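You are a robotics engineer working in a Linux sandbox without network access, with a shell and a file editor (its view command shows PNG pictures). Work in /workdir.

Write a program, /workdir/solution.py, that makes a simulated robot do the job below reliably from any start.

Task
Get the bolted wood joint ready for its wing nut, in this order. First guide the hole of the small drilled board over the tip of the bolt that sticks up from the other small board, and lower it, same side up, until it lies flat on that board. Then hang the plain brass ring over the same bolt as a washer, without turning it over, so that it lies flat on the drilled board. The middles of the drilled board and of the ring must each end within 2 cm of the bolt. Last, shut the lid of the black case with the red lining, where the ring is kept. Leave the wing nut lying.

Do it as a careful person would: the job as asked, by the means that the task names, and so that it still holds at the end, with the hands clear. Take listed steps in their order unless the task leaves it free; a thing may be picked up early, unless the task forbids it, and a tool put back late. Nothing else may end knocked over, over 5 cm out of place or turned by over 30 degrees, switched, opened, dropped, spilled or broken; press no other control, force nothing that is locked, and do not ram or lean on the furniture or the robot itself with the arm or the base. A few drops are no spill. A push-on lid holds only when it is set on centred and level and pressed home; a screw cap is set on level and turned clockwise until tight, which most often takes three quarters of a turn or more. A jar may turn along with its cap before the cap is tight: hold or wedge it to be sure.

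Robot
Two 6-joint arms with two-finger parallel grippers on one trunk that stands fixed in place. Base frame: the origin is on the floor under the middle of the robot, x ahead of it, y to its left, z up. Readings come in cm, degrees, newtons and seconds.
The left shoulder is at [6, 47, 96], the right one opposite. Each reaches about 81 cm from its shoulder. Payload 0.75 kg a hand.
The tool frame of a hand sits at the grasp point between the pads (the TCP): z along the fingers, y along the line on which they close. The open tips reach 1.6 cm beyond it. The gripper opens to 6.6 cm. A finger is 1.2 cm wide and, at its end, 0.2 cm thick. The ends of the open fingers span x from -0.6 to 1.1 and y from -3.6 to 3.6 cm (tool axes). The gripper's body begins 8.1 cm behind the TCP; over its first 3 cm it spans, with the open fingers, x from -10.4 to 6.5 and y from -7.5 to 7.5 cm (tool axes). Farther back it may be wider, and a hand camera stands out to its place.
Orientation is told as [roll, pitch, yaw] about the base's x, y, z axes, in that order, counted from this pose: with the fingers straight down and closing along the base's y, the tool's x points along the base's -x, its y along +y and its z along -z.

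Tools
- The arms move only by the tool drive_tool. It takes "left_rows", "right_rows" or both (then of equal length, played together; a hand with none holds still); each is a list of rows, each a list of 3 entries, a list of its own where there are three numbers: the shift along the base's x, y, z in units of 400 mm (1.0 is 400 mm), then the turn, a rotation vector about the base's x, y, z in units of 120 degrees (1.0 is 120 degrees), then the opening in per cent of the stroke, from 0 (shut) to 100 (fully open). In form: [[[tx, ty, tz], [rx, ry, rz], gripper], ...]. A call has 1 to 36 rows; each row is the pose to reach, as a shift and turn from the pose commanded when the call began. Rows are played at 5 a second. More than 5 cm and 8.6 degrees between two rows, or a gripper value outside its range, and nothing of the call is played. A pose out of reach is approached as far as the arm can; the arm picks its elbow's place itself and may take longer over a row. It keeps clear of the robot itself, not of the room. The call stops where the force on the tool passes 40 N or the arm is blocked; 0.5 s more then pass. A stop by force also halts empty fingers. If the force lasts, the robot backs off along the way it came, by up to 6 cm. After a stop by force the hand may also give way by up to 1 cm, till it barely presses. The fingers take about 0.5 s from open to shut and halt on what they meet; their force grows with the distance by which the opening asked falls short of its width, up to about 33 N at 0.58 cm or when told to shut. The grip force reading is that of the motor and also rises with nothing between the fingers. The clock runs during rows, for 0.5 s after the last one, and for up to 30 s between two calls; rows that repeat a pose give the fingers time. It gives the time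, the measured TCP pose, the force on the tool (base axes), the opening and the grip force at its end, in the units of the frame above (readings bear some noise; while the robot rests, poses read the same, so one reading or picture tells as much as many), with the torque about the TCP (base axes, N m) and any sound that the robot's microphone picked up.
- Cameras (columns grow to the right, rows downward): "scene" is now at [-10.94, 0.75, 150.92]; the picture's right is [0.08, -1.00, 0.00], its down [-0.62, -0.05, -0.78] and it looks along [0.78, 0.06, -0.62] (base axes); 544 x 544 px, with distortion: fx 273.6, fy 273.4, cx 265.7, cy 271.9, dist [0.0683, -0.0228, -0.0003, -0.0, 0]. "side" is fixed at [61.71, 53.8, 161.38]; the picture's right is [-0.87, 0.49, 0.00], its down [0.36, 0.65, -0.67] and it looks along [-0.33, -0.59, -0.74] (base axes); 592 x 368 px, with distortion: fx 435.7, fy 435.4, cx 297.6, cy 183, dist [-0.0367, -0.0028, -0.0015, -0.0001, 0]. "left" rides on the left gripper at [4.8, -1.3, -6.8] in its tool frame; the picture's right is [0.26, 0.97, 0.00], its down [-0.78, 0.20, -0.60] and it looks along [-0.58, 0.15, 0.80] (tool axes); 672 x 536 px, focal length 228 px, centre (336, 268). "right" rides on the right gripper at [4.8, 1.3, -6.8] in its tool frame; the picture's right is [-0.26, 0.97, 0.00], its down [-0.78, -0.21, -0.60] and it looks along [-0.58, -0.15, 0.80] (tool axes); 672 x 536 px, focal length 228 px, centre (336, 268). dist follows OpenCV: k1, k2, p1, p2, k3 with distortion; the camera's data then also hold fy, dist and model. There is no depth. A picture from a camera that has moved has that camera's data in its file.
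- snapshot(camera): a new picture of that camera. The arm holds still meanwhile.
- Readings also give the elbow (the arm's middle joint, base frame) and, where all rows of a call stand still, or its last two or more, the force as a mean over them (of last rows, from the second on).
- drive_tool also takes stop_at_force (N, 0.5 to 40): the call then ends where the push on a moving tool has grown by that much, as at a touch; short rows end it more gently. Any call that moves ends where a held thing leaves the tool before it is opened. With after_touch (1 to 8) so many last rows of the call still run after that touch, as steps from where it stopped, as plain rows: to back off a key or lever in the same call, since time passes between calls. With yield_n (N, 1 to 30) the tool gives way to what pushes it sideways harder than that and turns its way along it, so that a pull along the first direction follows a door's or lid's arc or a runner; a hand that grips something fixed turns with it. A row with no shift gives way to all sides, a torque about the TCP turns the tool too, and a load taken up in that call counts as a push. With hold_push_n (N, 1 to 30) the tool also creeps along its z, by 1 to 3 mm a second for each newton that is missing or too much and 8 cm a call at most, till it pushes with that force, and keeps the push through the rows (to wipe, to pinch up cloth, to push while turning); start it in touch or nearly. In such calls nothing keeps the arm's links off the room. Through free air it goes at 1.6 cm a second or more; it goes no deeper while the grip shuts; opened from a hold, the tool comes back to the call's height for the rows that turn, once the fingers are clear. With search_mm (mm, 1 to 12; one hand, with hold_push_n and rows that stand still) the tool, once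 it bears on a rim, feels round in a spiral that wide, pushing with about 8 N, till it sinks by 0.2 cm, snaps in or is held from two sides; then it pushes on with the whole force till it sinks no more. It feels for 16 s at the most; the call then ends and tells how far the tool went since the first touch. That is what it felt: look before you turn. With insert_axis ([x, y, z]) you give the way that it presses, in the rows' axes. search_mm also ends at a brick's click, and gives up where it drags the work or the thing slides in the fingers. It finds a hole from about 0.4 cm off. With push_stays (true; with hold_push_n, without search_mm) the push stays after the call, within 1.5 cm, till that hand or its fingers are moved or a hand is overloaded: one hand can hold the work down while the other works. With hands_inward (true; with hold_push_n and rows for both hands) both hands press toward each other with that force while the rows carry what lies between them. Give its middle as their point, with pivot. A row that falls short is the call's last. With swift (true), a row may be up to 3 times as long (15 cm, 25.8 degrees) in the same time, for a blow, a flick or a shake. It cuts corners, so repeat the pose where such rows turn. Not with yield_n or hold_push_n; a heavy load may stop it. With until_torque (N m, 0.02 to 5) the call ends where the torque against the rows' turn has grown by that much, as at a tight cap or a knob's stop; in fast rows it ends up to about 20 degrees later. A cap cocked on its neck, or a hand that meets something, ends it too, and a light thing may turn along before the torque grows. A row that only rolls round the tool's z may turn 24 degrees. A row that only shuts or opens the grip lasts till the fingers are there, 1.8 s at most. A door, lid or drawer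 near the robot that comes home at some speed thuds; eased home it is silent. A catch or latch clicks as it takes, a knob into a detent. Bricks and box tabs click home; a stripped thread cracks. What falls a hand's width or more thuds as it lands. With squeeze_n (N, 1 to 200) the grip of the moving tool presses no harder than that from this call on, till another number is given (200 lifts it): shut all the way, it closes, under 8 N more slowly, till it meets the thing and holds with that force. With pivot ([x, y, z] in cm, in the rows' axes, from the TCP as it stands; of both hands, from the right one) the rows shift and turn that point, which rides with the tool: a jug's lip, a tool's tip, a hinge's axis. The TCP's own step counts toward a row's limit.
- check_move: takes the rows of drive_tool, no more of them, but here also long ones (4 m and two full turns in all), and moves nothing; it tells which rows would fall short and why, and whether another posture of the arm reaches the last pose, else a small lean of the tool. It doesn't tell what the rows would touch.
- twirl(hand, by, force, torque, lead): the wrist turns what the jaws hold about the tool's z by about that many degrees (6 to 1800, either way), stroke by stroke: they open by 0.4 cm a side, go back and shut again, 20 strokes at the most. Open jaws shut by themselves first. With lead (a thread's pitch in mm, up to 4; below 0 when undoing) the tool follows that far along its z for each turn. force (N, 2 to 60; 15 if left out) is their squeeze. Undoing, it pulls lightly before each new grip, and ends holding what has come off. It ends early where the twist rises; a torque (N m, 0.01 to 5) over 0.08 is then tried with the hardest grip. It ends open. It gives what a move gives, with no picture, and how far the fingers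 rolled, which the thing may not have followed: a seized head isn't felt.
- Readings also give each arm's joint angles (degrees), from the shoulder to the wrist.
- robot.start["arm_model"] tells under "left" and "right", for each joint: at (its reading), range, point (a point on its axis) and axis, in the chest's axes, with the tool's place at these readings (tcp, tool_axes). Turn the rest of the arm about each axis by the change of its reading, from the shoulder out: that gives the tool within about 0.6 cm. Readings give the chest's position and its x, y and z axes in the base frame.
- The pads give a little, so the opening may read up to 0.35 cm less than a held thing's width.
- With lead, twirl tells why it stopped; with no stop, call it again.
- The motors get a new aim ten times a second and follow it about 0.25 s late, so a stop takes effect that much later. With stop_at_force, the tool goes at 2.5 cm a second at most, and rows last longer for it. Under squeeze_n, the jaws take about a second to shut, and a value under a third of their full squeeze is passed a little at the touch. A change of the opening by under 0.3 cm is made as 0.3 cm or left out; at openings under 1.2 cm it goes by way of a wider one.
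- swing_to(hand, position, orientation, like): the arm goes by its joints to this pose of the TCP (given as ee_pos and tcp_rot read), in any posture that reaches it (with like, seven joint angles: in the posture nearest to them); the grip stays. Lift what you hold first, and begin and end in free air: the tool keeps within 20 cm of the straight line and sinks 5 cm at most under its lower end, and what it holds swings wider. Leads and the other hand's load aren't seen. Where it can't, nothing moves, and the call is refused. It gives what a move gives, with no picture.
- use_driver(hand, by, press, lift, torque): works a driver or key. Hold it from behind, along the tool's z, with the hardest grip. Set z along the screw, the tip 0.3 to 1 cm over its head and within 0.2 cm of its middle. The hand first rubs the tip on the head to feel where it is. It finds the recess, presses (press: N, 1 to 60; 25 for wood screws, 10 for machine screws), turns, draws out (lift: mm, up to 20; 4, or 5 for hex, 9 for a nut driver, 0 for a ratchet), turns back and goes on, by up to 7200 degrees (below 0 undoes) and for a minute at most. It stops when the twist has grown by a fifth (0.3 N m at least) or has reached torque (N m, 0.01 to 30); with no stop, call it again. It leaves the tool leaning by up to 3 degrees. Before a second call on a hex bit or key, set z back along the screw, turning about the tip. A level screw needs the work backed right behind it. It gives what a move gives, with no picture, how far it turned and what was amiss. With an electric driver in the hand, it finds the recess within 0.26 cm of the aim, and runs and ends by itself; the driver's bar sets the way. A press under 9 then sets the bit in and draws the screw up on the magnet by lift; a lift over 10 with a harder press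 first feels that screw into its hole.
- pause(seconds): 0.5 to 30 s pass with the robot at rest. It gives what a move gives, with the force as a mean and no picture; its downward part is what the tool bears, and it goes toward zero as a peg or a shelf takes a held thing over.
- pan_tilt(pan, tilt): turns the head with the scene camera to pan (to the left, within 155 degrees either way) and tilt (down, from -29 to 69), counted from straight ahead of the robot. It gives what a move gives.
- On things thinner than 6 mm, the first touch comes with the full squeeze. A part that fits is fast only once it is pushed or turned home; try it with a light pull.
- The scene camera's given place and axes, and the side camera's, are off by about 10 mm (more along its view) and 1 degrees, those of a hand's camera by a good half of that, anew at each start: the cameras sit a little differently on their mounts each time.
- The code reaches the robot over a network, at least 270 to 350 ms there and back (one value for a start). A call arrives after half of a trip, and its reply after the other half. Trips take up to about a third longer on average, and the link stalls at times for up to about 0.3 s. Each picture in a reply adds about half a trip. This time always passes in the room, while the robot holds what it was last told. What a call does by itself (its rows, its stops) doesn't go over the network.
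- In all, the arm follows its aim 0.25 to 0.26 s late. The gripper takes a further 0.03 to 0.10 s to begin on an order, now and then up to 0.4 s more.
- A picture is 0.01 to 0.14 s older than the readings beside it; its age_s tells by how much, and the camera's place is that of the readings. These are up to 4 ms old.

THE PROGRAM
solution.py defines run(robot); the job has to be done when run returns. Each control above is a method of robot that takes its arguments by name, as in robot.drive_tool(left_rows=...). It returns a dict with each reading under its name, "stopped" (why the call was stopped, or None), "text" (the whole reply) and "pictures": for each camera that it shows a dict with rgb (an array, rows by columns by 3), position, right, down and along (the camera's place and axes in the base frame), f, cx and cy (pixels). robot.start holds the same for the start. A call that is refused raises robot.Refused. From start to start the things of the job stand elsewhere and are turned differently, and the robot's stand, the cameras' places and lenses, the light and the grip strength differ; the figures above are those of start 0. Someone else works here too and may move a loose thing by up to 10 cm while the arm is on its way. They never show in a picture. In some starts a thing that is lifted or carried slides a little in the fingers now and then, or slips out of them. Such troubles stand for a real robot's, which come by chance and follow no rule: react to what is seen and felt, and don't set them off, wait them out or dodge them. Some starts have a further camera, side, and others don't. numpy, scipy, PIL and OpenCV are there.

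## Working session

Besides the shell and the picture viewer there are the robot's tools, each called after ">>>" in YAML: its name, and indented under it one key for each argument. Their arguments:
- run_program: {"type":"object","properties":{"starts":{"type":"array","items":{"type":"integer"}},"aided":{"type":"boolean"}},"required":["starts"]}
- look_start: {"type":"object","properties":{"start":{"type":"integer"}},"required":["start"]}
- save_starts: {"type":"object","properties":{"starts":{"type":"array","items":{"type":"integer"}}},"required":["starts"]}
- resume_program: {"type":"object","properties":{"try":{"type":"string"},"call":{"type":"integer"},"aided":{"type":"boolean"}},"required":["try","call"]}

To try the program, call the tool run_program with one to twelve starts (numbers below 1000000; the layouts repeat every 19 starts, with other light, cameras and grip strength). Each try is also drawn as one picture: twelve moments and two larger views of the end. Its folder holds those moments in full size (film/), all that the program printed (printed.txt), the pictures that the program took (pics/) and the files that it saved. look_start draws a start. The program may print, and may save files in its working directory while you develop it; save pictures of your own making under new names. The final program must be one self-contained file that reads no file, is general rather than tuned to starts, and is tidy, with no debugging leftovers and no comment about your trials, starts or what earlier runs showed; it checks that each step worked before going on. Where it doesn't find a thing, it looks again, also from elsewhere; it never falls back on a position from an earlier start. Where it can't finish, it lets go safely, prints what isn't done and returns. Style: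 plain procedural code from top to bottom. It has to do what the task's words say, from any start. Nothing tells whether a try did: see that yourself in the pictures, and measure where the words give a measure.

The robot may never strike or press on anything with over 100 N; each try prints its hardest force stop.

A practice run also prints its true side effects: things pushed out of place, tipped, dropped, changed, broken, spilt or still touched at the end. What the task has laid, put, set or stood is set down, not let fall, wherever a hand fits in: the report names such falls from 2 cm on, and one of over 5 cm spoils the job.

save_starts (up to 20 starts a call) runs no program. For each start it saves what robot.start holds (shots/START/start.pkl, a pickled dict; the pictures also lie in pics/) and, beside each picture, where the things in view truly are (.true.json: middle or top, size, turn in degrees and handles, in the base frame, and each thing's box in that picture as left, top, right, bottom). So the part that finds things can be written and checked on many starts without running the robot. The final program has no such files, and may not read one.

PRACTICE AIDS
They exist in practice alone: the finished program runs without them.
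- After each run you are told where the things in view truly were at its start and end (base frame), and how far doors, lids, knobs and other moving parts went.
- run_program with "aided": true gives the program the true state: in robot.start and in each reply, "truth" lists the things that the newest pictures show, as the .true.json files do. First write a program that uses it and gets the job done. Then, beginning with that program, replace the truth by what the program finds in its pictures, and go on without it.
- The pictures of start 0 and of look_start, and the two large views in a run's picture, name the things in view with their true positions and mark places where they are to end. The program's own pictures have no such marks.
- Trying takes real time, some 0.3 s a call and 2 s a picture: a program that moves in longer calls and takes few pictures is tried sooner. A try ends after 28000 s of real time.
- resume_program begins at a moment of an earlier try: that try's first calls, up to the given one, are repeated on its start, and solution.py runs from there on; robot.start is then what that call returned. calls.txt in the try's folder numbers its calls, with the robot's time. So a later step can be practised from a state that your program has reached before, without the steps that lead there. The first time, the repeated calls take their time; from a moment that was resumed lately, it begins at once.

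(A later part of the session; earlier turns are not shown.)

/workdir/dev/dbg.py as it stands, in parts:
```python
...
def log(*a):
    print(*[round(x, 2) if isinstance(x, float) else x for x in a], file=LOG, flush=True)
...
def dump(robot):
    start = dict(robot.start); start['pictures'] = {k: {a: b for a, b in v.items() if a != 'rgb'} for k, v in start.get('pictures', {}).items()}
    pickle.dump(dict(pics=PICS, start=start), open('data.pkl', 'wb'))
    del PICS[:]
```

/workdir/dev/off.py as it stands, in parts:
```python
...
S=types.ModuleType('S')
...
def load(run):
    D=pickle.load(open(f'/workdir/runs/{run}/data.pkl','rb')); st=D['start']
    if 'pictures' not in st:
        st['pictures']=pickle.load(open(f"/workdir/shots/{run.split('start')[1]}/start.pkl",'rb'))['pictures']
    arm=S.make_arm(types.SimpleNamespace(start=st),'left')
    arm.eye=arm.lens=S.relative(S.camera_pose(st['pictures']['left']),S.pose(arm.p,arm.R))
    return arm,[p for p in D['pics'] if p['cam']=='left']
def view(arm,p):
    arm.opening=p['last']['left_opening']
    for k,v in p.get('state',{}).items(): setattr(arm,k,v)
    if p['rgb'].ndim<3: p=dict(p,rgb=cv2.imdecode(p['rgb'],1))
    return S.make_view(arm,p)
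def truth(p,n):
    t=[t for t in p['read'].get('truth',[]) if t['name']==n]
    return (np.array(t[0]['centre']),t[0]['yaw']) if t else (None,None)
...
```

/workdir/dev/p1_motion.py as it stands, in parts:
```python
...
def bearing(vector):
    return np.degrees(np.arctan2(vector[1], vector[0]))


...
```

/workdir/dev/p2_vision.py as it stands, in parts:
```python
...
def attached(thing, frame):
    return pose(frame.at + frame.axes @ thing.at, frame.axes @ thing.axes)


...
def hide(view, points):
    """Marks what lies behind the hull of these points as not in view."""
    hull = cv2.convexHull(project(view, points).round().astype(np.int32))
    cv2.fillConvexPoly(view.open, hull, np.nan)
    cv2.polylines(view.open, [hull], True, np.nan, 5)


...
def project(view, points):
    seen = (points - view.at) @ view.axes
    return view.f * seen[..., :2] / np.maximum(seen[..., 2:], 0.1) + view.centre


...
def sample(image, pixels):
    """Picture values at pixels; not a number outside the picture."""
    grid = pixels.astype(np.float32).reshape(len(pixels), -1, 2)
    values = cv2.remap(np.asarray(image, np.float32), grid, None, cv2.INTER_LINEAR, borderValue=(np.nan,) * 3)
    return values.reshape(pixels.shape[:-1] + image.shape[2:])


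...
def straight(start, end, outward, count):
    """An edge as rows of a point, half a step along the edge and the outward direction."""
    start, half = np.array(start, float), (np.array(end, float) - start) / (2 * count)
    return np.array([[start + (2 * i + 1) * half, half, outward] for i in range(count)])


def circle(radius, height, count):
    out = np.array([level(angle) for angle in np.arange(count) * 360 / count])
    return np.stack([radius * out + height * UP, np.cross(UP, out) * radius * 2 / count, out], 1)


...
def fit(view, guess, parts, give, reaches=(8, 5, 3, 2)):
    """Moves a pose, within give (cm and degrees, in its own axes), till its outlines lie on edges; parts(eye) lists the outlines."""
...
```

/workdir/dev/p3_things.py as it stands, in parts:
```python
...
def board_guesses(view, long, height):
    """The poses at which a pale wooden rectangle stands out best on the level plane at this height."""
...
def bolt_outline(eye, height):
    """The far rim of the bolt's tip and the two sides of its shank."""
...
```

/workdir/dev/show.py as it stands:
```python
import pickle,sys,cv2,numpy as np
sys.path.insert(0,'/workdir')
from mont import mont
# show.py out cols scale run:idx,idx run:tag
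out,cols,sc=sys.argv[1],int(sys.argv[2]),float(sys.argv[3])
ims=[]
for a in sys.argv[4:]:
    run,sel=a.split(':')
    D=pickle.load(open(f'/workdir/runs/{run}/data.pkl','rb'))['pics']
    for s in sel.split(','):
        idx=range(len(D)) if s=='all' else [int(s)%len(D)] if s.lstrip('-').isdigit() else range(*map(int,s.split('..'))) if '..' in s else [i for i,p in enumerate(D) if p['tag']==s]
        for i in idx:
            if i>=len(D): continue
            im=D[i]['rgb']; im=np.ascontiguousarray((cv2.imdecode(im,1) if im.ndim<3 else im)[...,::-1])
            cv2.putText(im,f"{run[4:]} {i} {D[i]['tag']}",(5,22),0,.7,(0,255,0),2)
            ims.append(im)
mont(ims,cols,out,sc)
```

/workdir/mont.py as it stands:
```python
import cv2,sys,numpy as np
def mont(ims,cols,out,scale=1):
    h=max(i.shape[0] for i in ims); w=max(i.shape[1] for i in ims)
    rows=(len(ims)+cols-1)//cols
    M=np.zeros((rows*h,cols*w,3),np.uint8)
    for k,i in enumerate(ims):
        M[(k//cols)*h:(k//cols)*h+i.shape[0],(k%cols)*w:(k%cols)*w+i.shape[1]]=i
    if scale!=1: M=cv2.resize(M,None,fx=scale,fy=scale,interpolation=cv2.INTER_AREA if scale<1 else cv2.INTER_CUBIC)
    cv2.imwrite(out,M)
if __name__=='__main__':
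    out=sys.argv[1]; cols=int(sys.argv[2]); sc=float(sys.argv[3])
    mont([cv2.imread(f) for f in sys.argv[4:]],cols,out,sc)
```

```bash
cd /workdir && for s in 14 16; do echo == $s; grep -v '^    ring\|^    case' runs/013_start$s/log.txt | awk '/\[pic/{p=$2; next} /^    board/{n++; if(n>2) next} !/^    board/{n=0} {print p, $0}' | cut -c1-140 | sed -n "$([ $s = 14 ] && echo 7,62p || echo 34,52p)"; done; python3 dev/show.py v/a.png 5 0.42 013_start12:3 013_start13:3,5 013_start14:8..20
```

```text
== 14
6     board 14.0 0 [42.18 21.56 81.7 ] -0.36 [0.94 1.  ] [1. 1.]
6   close 2.2 [42.18 21.56 81.7 ] [-0.02 -0.67] [ 0.07 -0.12  0.19]
7     board 14.0 0 [42.2  21.53 81.71] -0.35 [0.83 1.  ] [0.81 1.  ]
7   close 0 [42.2  21.53 81.71] [-0.1  -1.74] [ 0.11 -0.02  0.03]
7   grip 4.95
8     held [0.37 0.02 0.17] [-0.15  0.12] [0.8 1. ]
8 TROUBLE the left hand was stopped: stopped in row 5 (left hand): the held thing left the tool; the commanded pose is now the measured one 
10     board 14.0 0 [42.32 21.37 81.54] -0.17 [0.97 1.  ] [1. 1.]
11     board 14.0 0 [42.35 21.39 81.58] -0.13 [1. 1.] [1. 1.]
11   close 11 [42.35 21.39 81.58] [ 0.13 -0.25] [ 0.17 -0.07  0.41]
12     board 14.0 0 [42.4  21.38 81.67] -0.04 [0.97 1.  ] [1. 1.]
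12   close 5 [42.4  21.38 81.67] [ 0.13 -0.58] [ 0.18 -0.12  0.02]
13     board 14.0 0 [42.43 21.38 81.69] -0.02 [0.94 1.  ] [1. 1.]
13   close 2.2 [42.43 21.38 81.69] [ 0.   -0.85] [ 0.02 -0.08  0.03]
14     board 14.0 0 [42.43 21.33 81.71] -0.0 [0.86 1.  ] [0.78 1.  ]
14   close 0 [42.43 21.33 81.71] [-0.54 -2.09] [ 0.06 -0.13  0.17]
14   grip 4.95
15     held [0.39 0.02 0.02] [-0.15 -0.17] [0.68 1.  ]
16     held [0.38 0.01 0.03] [-0.32  0.74] [0.84 1.  ]
16     board 16.0 4.3 [41.08 20.17 80.55] -1.15 [0.3  0.39] [0.64 1.  ]
16     board 16.0 4.3 [46.84 19.87 82.15] 0.45 [0.28 0.06] [1. 1.]
17     held [0.38 0.01 0.02] [-0.47  0.2 ] [0.88 1.  ]
17     board 16.0 4.3 [40.51 22.09 82.23] 0.53 [0.3  0.11] [0.75 1.  ]
17     board 16.0 4.3 [40.97 27.54 82.44] 0.73 [0.58 0.17] [0.67 1.  ]
18     held [0.38 0.02 0.02] [-0.17  0.03] [0.8  0.92]
18     board 16.0 4.3 [40.95 21.64 81.55] -0.16 [0. 0.] [0. 0.]
18     board 16.0 4.3 [41.64  1.26 82.86] 1.15 [0.5 0. ] [0.72 0.33]
19     held [0.38 0.01 0.02] [ 0.21 -0.12] [0.92 0.83]
19     board 16.0 4.3 [40.95 21.64 81.55] -0.16 [0. 0.] [0. 0.]
19     board 16.0 4.3 [42.83  5.28 81.1 ] -0.6 [0.85 0.44] [0.94 1.  ]
19 bolt [42.83  5.28 81.1 ] -21.59
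20     held [0.23 0.   0.26] [ 0.66 -0.37] [0.48 0.75]
20     tip [-0.02  0.05 -0.81 -0.52] 172.8 174.51 54.69 13.15
20   hover 1.3 [ 0.03 -0.    1.19] None ('true', array([ 0.4 ,  2.5 , -0.85]), 1)
21     held [0.23 0.   0.26] [ 0.93 -0.13] [0.54 0.75]
21     tip [-0.02  0.05 -0.79 -0.68] 166.12 160.22 25.02 8.43
21   hover 1.3 [0.05 0.01 1.46] None ('true', array([ 0.1 ,  1.8 , -1.15]), 1)
22     held [0.24 0.   0.25] [ 0.82 -0.38] [0.52 0.75]
22     tip [-0.02  0.05 -0.78 -0.65] 166.8 167.35 26.97 7.07
22   hover 1.3 [0.07 0.1  1.21] None ('true', array([ 1.1 ,  2.1 , -0.95]), 1)
23     held [0.16 0.01 0.38] [-1.21  0.78] [0.88 0.75]
23     tip [-0.01 -0.02  0.07 -0.1 ] 164.44 185.71 160.69 235.33
23   hover 1.3 [-0.01  0.07  0.93] None ('true', array([ 0.8 ,  3.2 , -1.05]), 1)
24     held [0.16 0.01 0.38] [-0.05 -0.21] [0.83 0.83]
24     tip [-0.01 -0.03  0.44  0.12] 148.65 157.69 128.21 71.6
24   hover 1.3 [ 0.09 -0.11  1.32] None ('true', array([-0.4 ,  2.9 , -1.45]), 0)
25     held [0.15 0.01 0.38] [ 0.5  -0.01] [0.92 1.  ]
25     board 16.0 4.3 [42.9   5.17 81.25] -0.46 [0.96 0.22] [0.67 1.  ]
25 bolt [42.9   5.17 81.25] -21.61
26     held [0.16 0.01 0.38] [ 0.16 -0.05] [0.92 0.75]
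26     tip [-0.01 -0.02 -0.04 -0.19] 167.31 188.25 175.33 251.12
26   hover 1.3 [ 0.13 -0.02  0.92] None ('true', array([ 0.2 ,  2.6 , -1.05]), 0)
27     held [0.16 0.01 0.38] [ 0.1  -0.13] [0.83 0.75]
27     tip [-0.01 -0.03  0.29  0.09] 160.21 175.27 154.08 116.48
27   hover 1.3 [0.15 0.07 1.26] None ('true', array([-0.1 ,  1.8 , -1.35]), 0)
28     held [0.16 0.01 0.38] [-0.01 -0.07] [0.88 0.75]
== 16
15 bolt [40.07  1.01 81.17] -16.48
16     held [ 0.81 -0.01  0.41] [-0.24  0.3 ] [0.82 0.75]
16     tip [-0.01 -0.02  0.02  0.64] 160.13 153.75 104.59 0.72
16   hover 1.3 [ 0.15 -0.25  1.48] None ('true', array([ 0.6 ,  0.6 , -0.95]), 2)
17     held [ 0.81 -0.    0.41] [ 0.16 -0.23] [0.96 1.  ]
17     tip [-0.02 -0.02  0.58 -0.36] 156.06 123.31 20.94 74.2
17   hover 1.3 [0.05 0.13 1.11] [ 0.45 -0.5  -0.  ] ('true', array([ 0.4 , -0.5 , -0.65]), 2)
18     held [ 0.81 -0.01  0.41] [0.04 0.19] [0.89 0.75]
18     tip [-0.01 -0.01  0.12 -0.18] 159.08 132.46 19.66 216.68
18   hover 0.6 [-0.06  0.13  0.57] [ 0.06 -0.21 -0.  ] ('true', array([ 0.1 , -0.1 , -0.15]), 2)
19     held [ 0.81 -0.01  0.41] [ 0.15 -0.06] [0.93 0.75]
19     tip [ 0.   -0.04 -0.13  0.07] 167.91 116.16 26.36 146.99
19   hover 0.6 [ 0.11 -0.05  0.67] [-0.11  0.11 -0.  ] ('true', array([-0.1 ,  0.1 , -0.25]), 2)
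20     held [ 0.81 -0.01  0.41] [-0.17  0.1 ] [0.86 0.67]
20     tip [ 0.   -0.04 -0.1   0.03] 167.95 107.85 24.64 175.75
20   hover 0.6 [ 0.06 -0.05  0.48] [-0.09  0.06 -0.  ] ('true', array([-0.1 ,  0.1 , -0.05]), 2)
21     held [0.8  0.05 0.62] [ 1.83 -0.3 ] [0.41 0.92]
21     tip [ 0.11 -0.04  0.01 -0.24] 155.87 60.72 17.42 213.92
21   hover 0.6 [-0.04  0.19  0.37] [-0.06 -0.23 -0.  ] ('true', array([0.  , 0.  , 0.05]), 5)
```

View /workdir/v/a.png

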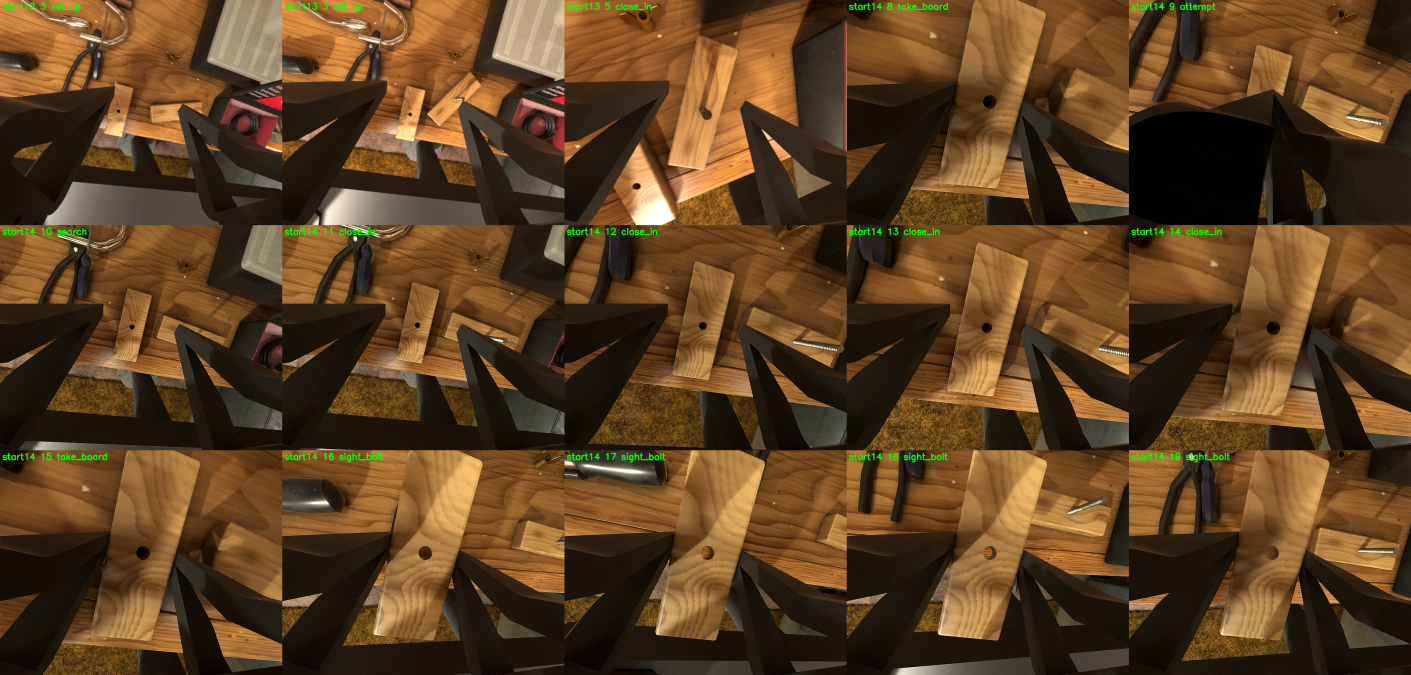

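```bash
cd /workdir && cat > dev/lg.sh <<'E'
#!/bin/bash
# lg.sh run [pattern]
awk '/\[pic/{p=$2; next} {print p, $0}' /workdir/runs/$1/log.txt | grep -E "${2:-.}" | cut -c1-${3:-150}
E
chmod +x dev/lg.sh; dev/lg.sh 013_start16 | grep -A14 -m1 "held ring" ; for s in 10 11 14 16 18 2 3 4 5 6; do echo == $s; dev/lg.sh 013_start$s "ring true|ring laid|held ring|^[0-9]+ joint|case again" | head -6 | tr '\n' '|'; echo; done; python3 dev/show.py v/a.png 4 0.5 013_start16:mount_board,search,hang_ring
```

```text
33   held ring [ 0.14  0.01 -0.07] [ 3.67 -2.51] [0.91]
33     board 14.0 2.4 [40.68  1.94 83.79] 0.41 [0.8  0.32] [0.97 1.  ]
33   joint [-0.    0.07 -0.06]
34   held ring [ 0.11  0.03 -0.08] [ 0.44 -0.23] [0.88]
34     board 14.0 2.4 [40.82  1.97 84.06] 0.68 [0.82 0.  ] [0.94 1.  ]
34     board 14.0 2.4 [40.89  1.94 84.04] 0.66 [0.85 0.  ] [0.94 1.  ]
34     board 14.0 2.4 [35.73  7.44 84.42] 1.04 [0.77 0.  ] [0.61 1.  ]
34     board 14.0 2.4 [46.46  7.84 83.58] 0.2 [0.4  0.05] [0.69 1.  ]
34     board 14.0 2.4 [48.12  2.15 83.97] 0.59 [0.31 0.32] [1. 1.]
34     board 14.0 2.4 [44.88  0.8  83.5 ] 0.12 [0.41 0.  ] [0.94 1.  ]
34 TROUBLE the joint is not where it was 122.0 [40.04  2.42 88.88] 5.05 
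37     case [ 40.47 -15.74  85.22] [1.] [0.92]
37     ring [(array([ 36.26, -11.49,  85.32]), 0.95, 1.0)]
38     ring [(array([ 36.33, -11.4 ,  85.6 ]), 0.9, 1.0), (array([ 36.33, -11.4 ,  85.6 ]), 0.9, 1.0)]
38   close 4.5 [ 36.33 -11.4   85.6 ] [ 0.18 -0.08] [ 0.25 -0.26  0.17]
== 10
20 joint [ 0.19 -0.07 -0.18]|26   ring true [ 0.11  0.03 -0.54] -0.28|27   held ring [-0.02  0.01 -0.1 ] [-2.12  1.22] [1.]|28   held ring [-0.07  0.01 -0.04] [-4.08  2.5 ] [0.97]|30   ring laid [ 0.06 -0.2   0.16] [ 0.07  0.1  -0.32]|31 case again [-0.07  0.3   0.07]|
== 11
28 joint [ 0.16  0.07 -0.04]|33   ring true [-0.39 -0.34 -0.28] -0.12|34   held ring [ 0.2   0.02 -0.17] [-1.29  0.82] [0.94]|35   held ring [ 0.21  0.02 -0.17] [-0.26  0.28] [0.88]|37   ring laid [ 0.34 -0.29  0.26] [ 0.18 -0.04 -0.32]|38 case again [-0.32 -0.2   0.36]|
== 14
68 joint [ 0.15 -0.02 -0.23]|73   ring true [ 0.15  0.49 -0.33] -0.18|74   held ring [ 0.14  0.   -0.17] [-0.03 -0.41] [0.81]|75   held ring [ 0.16  0.01 -0.18] [ 0.57 -0.15] [0.84]|77   ring laid [ 0.17 -0.01  0.31] [ 0.03 -0.01 -0.35]|78 case again [0.09 0.09 0.08]|
== 16
27 joint [0.3  0.19 0.47]|32   ring true [-1.47 -1.11  0.41] -0.42|33   held ring [ 0.14  0.01 -0.07] [ 3.67 -2.51] [0.91]|34   held ring [ 0.11  0.03 -0.08] [ 0.44 -0.23] [0.88]|40   ring true [-1.45 -1.12  0.43] -0.42|41   held ring [ 0.08  0.01 -0.05] [ 4.   -2.77] [0.9]|
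== 18
13 joint [ 0.06 -0.07  0.1 ]|21   ring true [ 0.47  0.76 -0.23] -0.37|22   held ring [-0.01 -0.   -0.09] [ 0.55 -0.29] [0.9]|23   held ring [-0.05  0.   -0.03] [-1.1   0.51] [1.]|25   ring laid [-0.63 -0.38  0.41] [-0.42 -0.44 -0.37]|26 case again [-0.06  0.34 -0.18]|
== 2
23 joint [0.42 0.21 0.04]|28   ring true [ 0.06  0.27 -0.06] -0.11|29   held ring [ 0.18  0.01 -0.23] [ 0.33 -0.65] [0.91]|30   held ring [ 0.17 -0.   -0.23] [-0.39  0.31] [0.97]|32   ring laid [ 0.28 -0.25  0.38] [-0.04 -0.12 -0.38]|33 case again [ 0.27  0.31 -0.23]|
== 3
31 joint [-0.07  0.07 -0.1 ]|36   ring true [-0.08  0.14 -0.18] -0.13|37   held ring [ 0.22  0.02 -0.13] [ 4.4  -2.93] [0.91]|38   held ring [ 0.16  0.01 -0.07] [ 0.79 -0.91] [0.97]|40   ring laid [ 0.02 -0.32  0.31] [ 0.03  0.03 -0.39]|41 case again [0.22 0.3  0.27]|
== 4
16 joint [0.31 0.11 0.11]|22   ring true [-0.69 -0.78  0.23] 0.03|23   held ring [-0.03 -0.04 -0.1 ] [-0.28 -0.24] [0.87]|24   held ring [-0.05 -0.08 -0.07] [ 0.65 -0.46] [0.94]|26   ring laid [ 0.58 -0.02  0.28] [ 0.38  0.08 -0.34]|27 case again [-0.19 -0.02  0.14]|
== 5
20 joint [0.13 0.36 0.33]|30   ring true [-0.45 -0.04  0.13] -0.27|31   held ring [ 0.37  0.03 -0.29] [ 1.1  -1.58] [0.78]|32   held ring [ 0.35  0.01 -0.25] [ 2.51 -2.25] [0.75]|34   ring laid [ 0.13 -0.12  0.12] [-0.05  0.04 -0.43]|35 case again [ 0.15  0.01 -0.34]|
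== 6
14 joint [-0.08  0.08 -0.02]|19   ring true [-0.51 -0.12 -0.37] -0.31|20   held ring [ 0.32  0.04 -0.04] [ 0.85 -0.4 ] [0.97]|21   held ring [ 0.3   0.04 -0.02] [-0.96  0.63] [1.]|23   ring laid [ 0.22 -0.17  0.03] [ 0.05 -0.09 -0.37]|24 case again [-0.05  0.26  0.56]|
```

View /workdir/v/a.png

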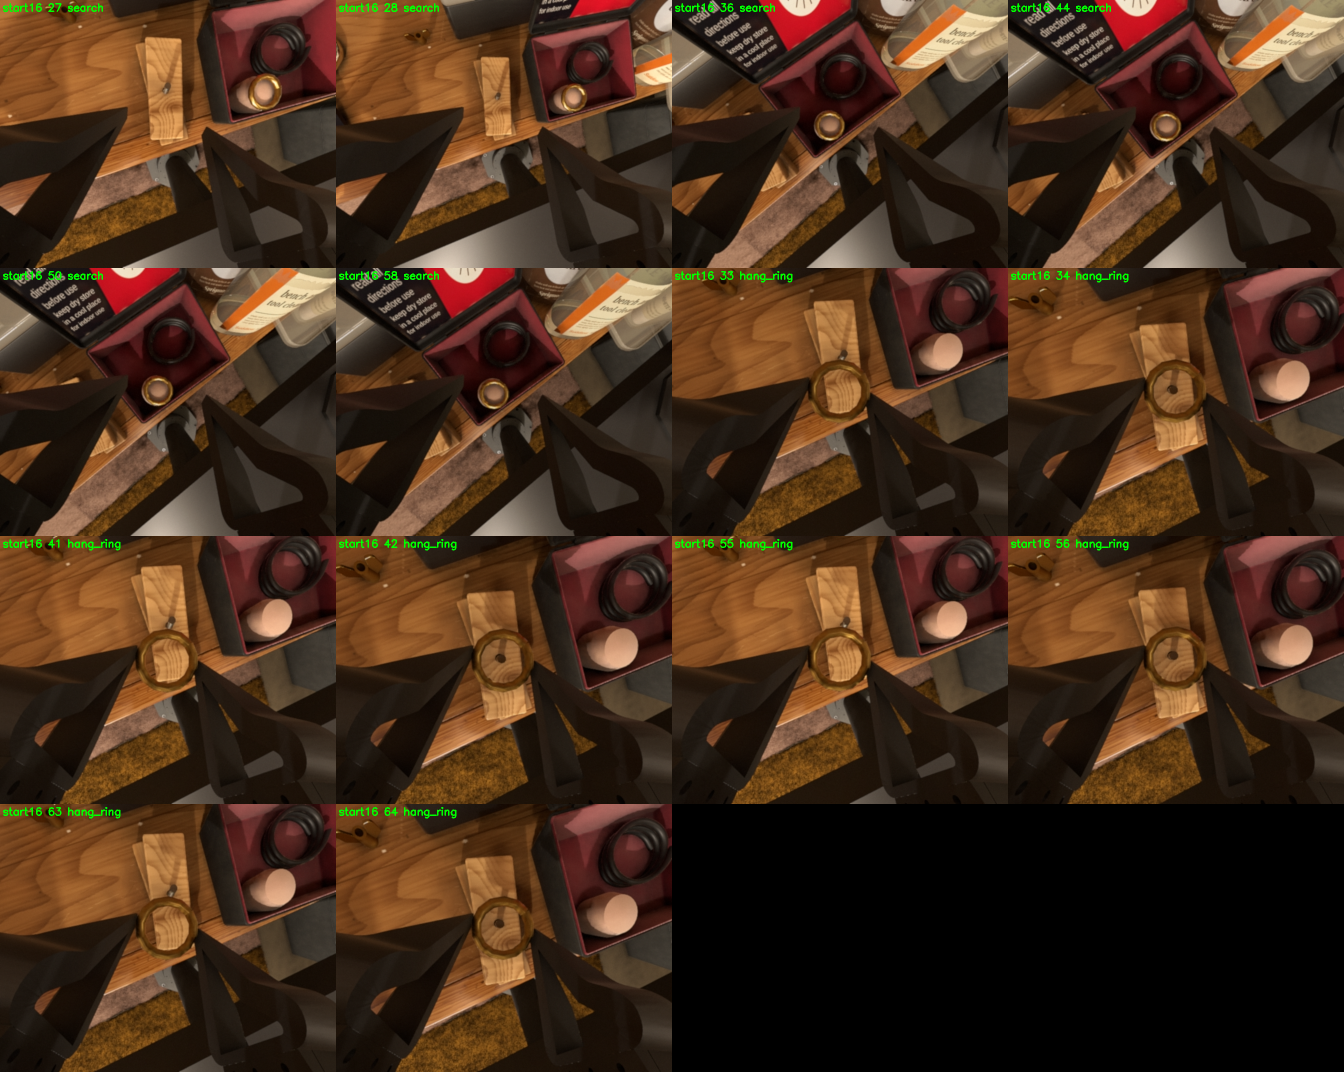

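```bash
cd /workdir && cat > dev/t20.py <<'E'
import sys; sys.path.insert(0,'/workdir/dev')
from off import *
from multiprocessing import Pool
def rect_parts(long,wide):
    a,b=long/2,wide/2
    sides=np.vstack([S.straight([0.4-a,s*b,0],[a-0.4,s*b,0],[0,s,0],12) for s in (-1,1)])
    return [sides]+[S.straight([s*a,0.4-b,0],[s*a,b-0.4,0],[s,0,0],6) for s in (-1,1)]
def fitb(view,guess,long,bolt,give=S.LYING):
    pale=view.pale*view.open
    mark=(view.steel if bolt else 300-view.rgb[...,0])*view.open
    return S.fit(view,guess,lambda eye:[(pale,view.wood,o) for o in rect_parts(long,5)]+[(mark,mark>0,S.bolt_outline(eye,bolt) if bolt else S.circle(.5,0,12))],give)
def job(run):
    arm,P=load(run); out=[]
    st=[p for p in P if p['tag']!='set_up']
    if not st: return out
    state=st[0]['state']
    for i,p in enumerate(P):
        if p['tag'] not in('set_up','search','sight_bolt','close_in') : continue
        if p['tag']=='set_up':
            if i==0: continue
            p=dict(p,state=state)
        if p['tag']=='close_in' and p['last']['left_ee_pos'][1]<-5: continue
        if p['tag']=='search' and p['last']['left_ee_pos'][1]<-2: continue
        T={}
        for q in P[:i+1]:
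            for n in('drilled board','board with bolt'):
                t=truth(q,n)
                if t[0] is not None: T[n]=t
        if len(T)<2: continue
        v=view(arm,p)
        if p['tag']=='sight_bolt':
            b=S.attached(arm.held,v.hand); c=np.array([[a*7,b_*2.5,0] for a in(-1,1) for b_ in(-1,1)]); S.hide(v,b.at+c@b.axes.T)
        joint=abs(T['drilled board'][0][2]-82.8)<.2
        for kind,long,bolt,h in (('drilled',14,0,1.9),('bolted',16,4.3,1.9),('joint',14,2.4,3.8)):
            if kind=='joint' and p['tag'] not in ('search','set_up'): continue
            if kind!='drilled' and p['tag']=='close_in': continue
            for k,g in enumerate(S.board_guesses(v,long,arm.bench+h)):
                b=fitb(v,g,long,bolt)
                def at(im,pts): return S.sample(im*v.open,S.project(v,b.at+np.array(pts)@b.axes.T))
                ring=lambda r,z=0:S.circle(r,z,12)[:,0]
                red=v.rgb[...,0]
                dark=np.nanmean(at(red,np.r_[ring(.1),ring(.25)]))/np.nanmedian(at(red,ring(.9)))
                zs=np.linspace(.15,.95,10)[:,None]*S.UP*(bolt or 1)
                grey=np.nanmean(at(v.steel,zs))-np.nanmedian(at(v.steel,ring(1.5)))
                out.append(dict(run=run,i=i,tag=p['tag'],kind=kind,k=k,at=b.at,yaw=S.bearing(b.axes[:,0]),dz=b.at[2]-arm.bench-h,match=b.match,shown=b.shown,dark=dark,grey=grey,T=T,joint=joint,cam=v.at,hand=v.hand.at))
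    return out
if __name__=='__main__':
    import warnings; warnings.simplefilter('ignore')
    runs=[r.split('/')[-1] for r in sorted(glob.glob('/workdir/runs/01[23]_*')+glob.glob('/workdir/runs/007_*'))]
    with Pool(2) as pool: R=sum(pool.map(job,runs,1),[])
    pickle.dump(R,open('/workdir/dev/t20.pkl','wb')); print(len(R))
E
time OMP_NUM_THREADS=1 python3 dev/t20.py 2>&1 | tail -5
```

```text
2110
real	0m48.565s
user	1m33.029s
sys	0m0.374s
```

```bash
cd /workdir && cat > dev/t21.py <<'E'
import pickle,numpy as np
np.set_printoptions(precision=2,suppress=True,linewidth=220)
R=pickle.load(open('/workdir/dev/t20.pkl','rb'))
# frame offset per run from the closest drilled fits
off={}
for r in R:
    if r['kind']=='drilled' and r['tag']=='close_in' and r['match'][0]>.85 and r['dark']<.4 and np.linalg.norm((r['at']-r['T']['drilled board'][0])[:2])<3: off[r['run']]=(r['at']-r['T']['drilled board'][0])[:2]
for r in R:
    t,yaw=r['T']['board with bolt' if r['kind']=='bolted' else 'drilled board']
    r['err']=(r['at']-t)[:2]-off.get(r['run'],0)
    dy=abs((r['yaw']-yaw-(0 if r['kind']=='bolted' else 90)+90)%180-90)
    r['dy']=dy
    r['ok']=np.linalg.norm(r['err'])<1.3 and (r['joint']==(r['kind']=='joint'))
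def show(r): print(r['run'],r['i'],r['tag'],r['kind'],r['k'],'OK' if r['ok'] else '--',r['err'],round(r['dy']),'dz %.2f'%r['dz'],np.array(r['match']),np.array(r['shown']),'dark %.2f grey %.0f'%(r['dark'],r['grey']))
if __name__=='__main__':
  for kind in('drilled','bolted','joint'):
    G=[r for r in R if r['kind']==kind and r['ok'] and r['k']==0]
    print(kind,len(G))
    for n,f in dict(dz=lambda r:r['dz'],side=lambda r:r['match'][0],end=lambda r:min([m for m,s in zip(r['match'][1:3],r['shown'][1:3]) if s>.6]+[1]),mark=lambda r:r['match'][3],dark=lambda r:r['dark'],grey=lambda r:r['grey']).items():
        x=np.array([f(r) for r in G]); y=np.array([f(r) for r in R if r['kind']==kind and not r['ok'] and r['match'][0]>.6 and abs(r['dz'])<1.2])
        print('  ',n,np.nanpercentile(x,[0,2,10,50,90,98,100]),' false',np.nanpercentile(y,[0,2,10,50,90,98,100]),len(y))
E
python3 dev/t21.py
```

```text
drilled 101
   dz [-0.64 -0.62 -0.47 -0.28 -0.03  0.09  0.2 ]  false [-1.09 -0.93 -0.63 -0.22  0.73  1.08  1.18] 444
   side [0.33 0.55 0.86 1.   1.   1.   1.  ]  false [0.61 0.62 0.64 0.88 1.   1.   1.  ] 444
   end [0.   0.   0.67 1.   1.   1.   1.  ]  false [0.   0.   0.   0.17 1.   1.   1.  ] 444
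   mark [0.   0.   0.5  0.83 1.   1.   1.  ]  false [0.   0.   0.   0.17 0.42 0.58 0.83] 444
   dark [0.02 0.03 0.03 0.06 0.22 0.94 1.11]  false [0.49 0.65 0.86 1.   1.05 1.16 1.55] 444
   grey [-31.09 -27.29 -21.84  -5.23  15.93  22.71  30.03]  false [-10.85  -7.97  -4.45  -0.29   8.81  42.28  48.7 ] 444
bolted 47
   dz [-1.11 -1.07 -0.88 -0.38  0.04  0.11  0.21]  false [-1.2  -1.08 -0.7  -0.16  0.98  1.16  1.19] 194
   side [0.5  0.56 0.82 1.   1.   1.   1.  ]  false [0.61 0.61 0.62 0.79 0.96 1.   1.  ] 194
   end [0.  0.  0.6 1.  1.  1.  1. ]  false [0.   0.   0.   0.33 1.   1.   1.  ] 194
   mark [0.   0.   0.1  0.44 0.63 0.69 1.  ]  false [0.   0.   0.   0.12 0.37 0.64 0.74] 194
   dark [0.5  0.5  0.64 0.93 1.1  1.2  1.29]  false [0.63 0.84 0.95 1.01 1.07 1.17 1.28] 194
   grey [ 5.82  7.32 12.97 34.71 46.77 48.17 48.24]  false [-11.07  -6.86  -4.1    0.01   3.63  21.68  27.62] 194
joint 23
   dz [-0.56 -0.49 -0.31 -0.02  0.31  0.49  0.51]  false [-1.07 -0.98 -0.6   0.39  1.08  1.14  1.19] 100
   side [0.92 0.93 0.96 1.   1.   1.   1.  ]  false [0.61 0.62 0.63 0.76 0.92 1.   1.  ] 100
   end [0.83 0.91 1.   1.   1.   1.   1.  ]  false [0.   0.   0.   0.33 1.   1.   1.  ] 100
   mark [0.17 0.17 0.22 0.44 0.66 0.78 0.79]  false [0.   0.   0.   0.17 0.45 0.69 1.  ] 100
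   dark [0.4  0.4  0.47 0.77 0.85 0.9  0.93]  false [0.48 0.67 0.91 1.   1.11 1.16 1.2 ] 100
   grey [ 6.82  8.1  10.47 19.33 26.89 28.78 28.9 ]  false [-5.19 -4.48 -2.25 -0.47  2.58 26.25 39.29] 100
```

```bash
cd /workdir && cat > dev/t22.py <<'E'
from t21 import *
def acc(r):
    m,s=np.array(r['match']),np.array(r['shown'])
    o=m[0]>.7 and s[0]>.4 and s[1:3].max()>.6 and np.all((m[1:3]>.45)|(s[1:3]<.4)) and abs(r['dz'])<1.15
    return o and (r['dark']<.42 if r['kind']=='drilled' else r['grey']>6)
print('false accepts')
for r in R:
    if acc(r) and not r['ok']: show(r)
print('misses')
from itertools import groupby
n=0
for k,g in groupby(R,lambda r:(r['run'],r['i'],r['kind'])):
    g=list(g); ok=[r for r in g if r['ok']]
    if ok:
        n+=1
        if not any(acc(r) for r in ok): show(ok[0])
print(n)
E
cd dev; python3 t22.py | cut -c5-
```

```text
e accepts
start1 18 sight_bolt bolted 1 -- [-1.4   0.81] 1 dz -0.30 [0.95 0.   1.   0.38] [0.83 0.   1.   0.44] dark 0.97 grey 28
start14 25 sight_bolt bolted 1 -- [-0.34 -1.78] 1 dz -0.32 [0.82 1.   0.   0.22] [0.71 1.   0.   1.  ] dark 0.87 grey 15
start14 37 sight_bolt bolted 3 -- [-0.32 -1.92] 1 dz -0.51 [0.88 1.   0.   0.28] [0.71 1.   0.   1.  ] dark 0.87 grey 24
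start14 55 sight_bolt bolted 4 -- [-0.31 -1.66] 1 dz -0.34 [0.81 1.   0.   0.28] [0.67 1.   0.   1.  ] dark 0.91 grey 21
start2 1 set_up joint 0 -- [ -3.03 -10.27] 30 dz 0.97 [0.71 1.   1.   0.57] [0.71 0.5  1.   0.74] dark 0.63 grey 22
start2 2 set_up joint 0 -- [ -2.34 -10.14] 30 dz 0.86 [0.92 1.   1.   0.39] [0.54 0.83 1.   1.  ] dark 0.48 grey 13
es
start0 1 set_up bolted 0 OK [-0.25  0.11] 0 dz -0.53 [0.57 1.   1.   0.5 ] [0.96 1.   1.   1.  ] dark 0.93 grey 28
start0 2 set_up bolted 0 OK [-0.3  -0.16] 0 dz -0.46 [0.58 1.   1.   0.33] [1. 1. 1. 1.] dark 0.87 grey 29
start0 3 set_up bolted 1 OK [-0.38  0.02] 0 dz -0.53 [0.88 1.   1.   0.  ] [0.71 0.33 1.   0.  ] dark 0.90 grey nan
start1 9 close_in drilled 0 OK [ 1.2  -0.07] 2 dz -0.35 [1.  0.5 0.  0. ] [0.83 0.33 1.   1.  ] dark 0.94 grey -1
start1 11 search bolted 0 OK [-0.12 -0.15] 0 dz -0.75 [0.94 1.   1.   1.  ] [0.75 1.   1.   0.33] dark nan grey nan
start3 7 close_in drilled 1 OK [-0.03 -0.15] 0 dz 0.03 [0.5  0.5  1.   0.42] [0.92 1.   1.   1.  ] dark 0.10 grey -20
start10 2 set_up bolted 0 OK [0.   0.15] 0 dz -0.40 [0.93 1.   1.   0.  ] [0.62 1.   0.83 0.  ] dark nan grey nan
start11 9 close_in drilled 2 OK [ 0.06 -0.09] 2 dz 0.01 [0.48 1.   1.   0.58] [0.88 1.   0.33 1.  ] dark 0.18 grey -10
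start12 3 set_up bolted 0 OK [-0.42 -0.22] 1 dz 0.07 [1. 1. 1. 0.] [0.62 0.5  1.   0.  ] dark 0.94 grey nan
start13 7 search bolted 0 OK [0.07 0.18] 1 dz -0.49 [0.83 1.   0.   0.5 ] [1. 1. 1. 1.] dark 0.53 grey 6
start13 11 search bolted 0 OK [0.08 0.17] 1 dz -0.54 [0.83 1.   0.   0.5 ] [1. 1. 1. 1.] dark 0.53 grey 9
start14 6 close_in drilled 0 OK [-1.29  0.02] 1 dz -0.44 [0.96 1.   0.   0.  ] [1. 1. 1. 1.] dark 0.92 grey -3
start14 7 close_in drilled 0 OK [-0.04 -0.05] 0 dz 0.00 [0.33 1.   1.   0.5 ] [0.88 1.   0.33 1.  ] dark 0.13 grey -1
start14 10 search bolted 2 OK [-0.28 -0.15] 1 dz -0.29 [1. 1. 1. 0.] [0.58 0.17 1.   0.  ] dark nan grey nan
start14 18 sight_bolt bolted 1 OK [-0.97 -0.71] 1 dz 0.84 [0.83 0.83 0.   0.21] [0.96 1.   0.   1.  ] dark 1.05 grey -4
start14 19 sight_bolt bolted 2 OK [-0.38  0.06] 1 dz 0.06 [0.65 0.83 1.   0.33] [0.83 1.   0.67 1.  ] dark 1.03 grey 42
start14 44 search bolted 2 OK [-0.25 -0.17] 0 dz -0.28 [1. 1. 1. 0.] [0.54 0.17 1.   0.  ] dark nan grey nan
start16 2 set_up bolted 4 OK [1.19 0.51] 0 dz -0.20 [1. 1. 0. 0.] [0.33 1.   0.   0.  ] dark nan grey nan
start16 7 close_in drilled 0 OK [-0.35 -0.04] 0 dz -0.01 [0.55 1.   1.   0.25] [0.92 1.   1.   1.  ] dark 0.22 grey -22
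start18 1 set_up bolted 0 OK [-0.51 -0.  ] 1 dz -0.36 [0.5  1.   1.   0.56] [1. 1. 1. 1.] dark 1.09 grey 41
start2 6 close_in drilled 0 OK [ 0.63 -0.02] 0 dz -0.41 [0.96 0.   0.17 0.08] [1. 1. 1. 1.] dark 0.93 grey 2
start2 7 close_in drilled 0 OK [-1.2  -0.02] 0 dz -0.43 [0.95 1.   0.   0.08] [0.92 1.   1.   1.  ] dark 1.01 grey 0
start3 6 close_in drilled 0 OK [-0.67 -0.03] 1 dz -0.45 [1.   0.17 0.   0.  ] [1. 1. 1. 1.] dark 0.93 grey -1
start3 7 close_in drilled 0 OK [-0.87 -0.07] 1 dz -0.44 [1.   0.33 0.   0.17] [0.92 1.   1.   1.  ] dark 1.11 grey 4
start4 6 close_in drilled 0 OK [0.01 0.24] 4 dz -0.05 [0.54 0.67 1.   0.25] [1. 1. 1. 1.] dark 0.05 grey -7
start4 10 sight_bolt bolted 0 OK [-0.42 -0.38] 2 dz -0.23 [0.67 0.5  1.   0.56] [1. 1. 1. 1.] dark 1.03 grey 39
start6 1 set_up drilled 0 OK [-0.03  0.06] 0 dz 0.05 [1. 1. 1. 0.] [0.75 0.5  1.   0.  ] dark nan grey nan
start6 2 set_up bolted 0 OK [0.04 0.18] 0 dz -0.33 [1. 1. 1. 0.] [0.75 0.67 1.   0.  ] dark 0.73 grey nan
```

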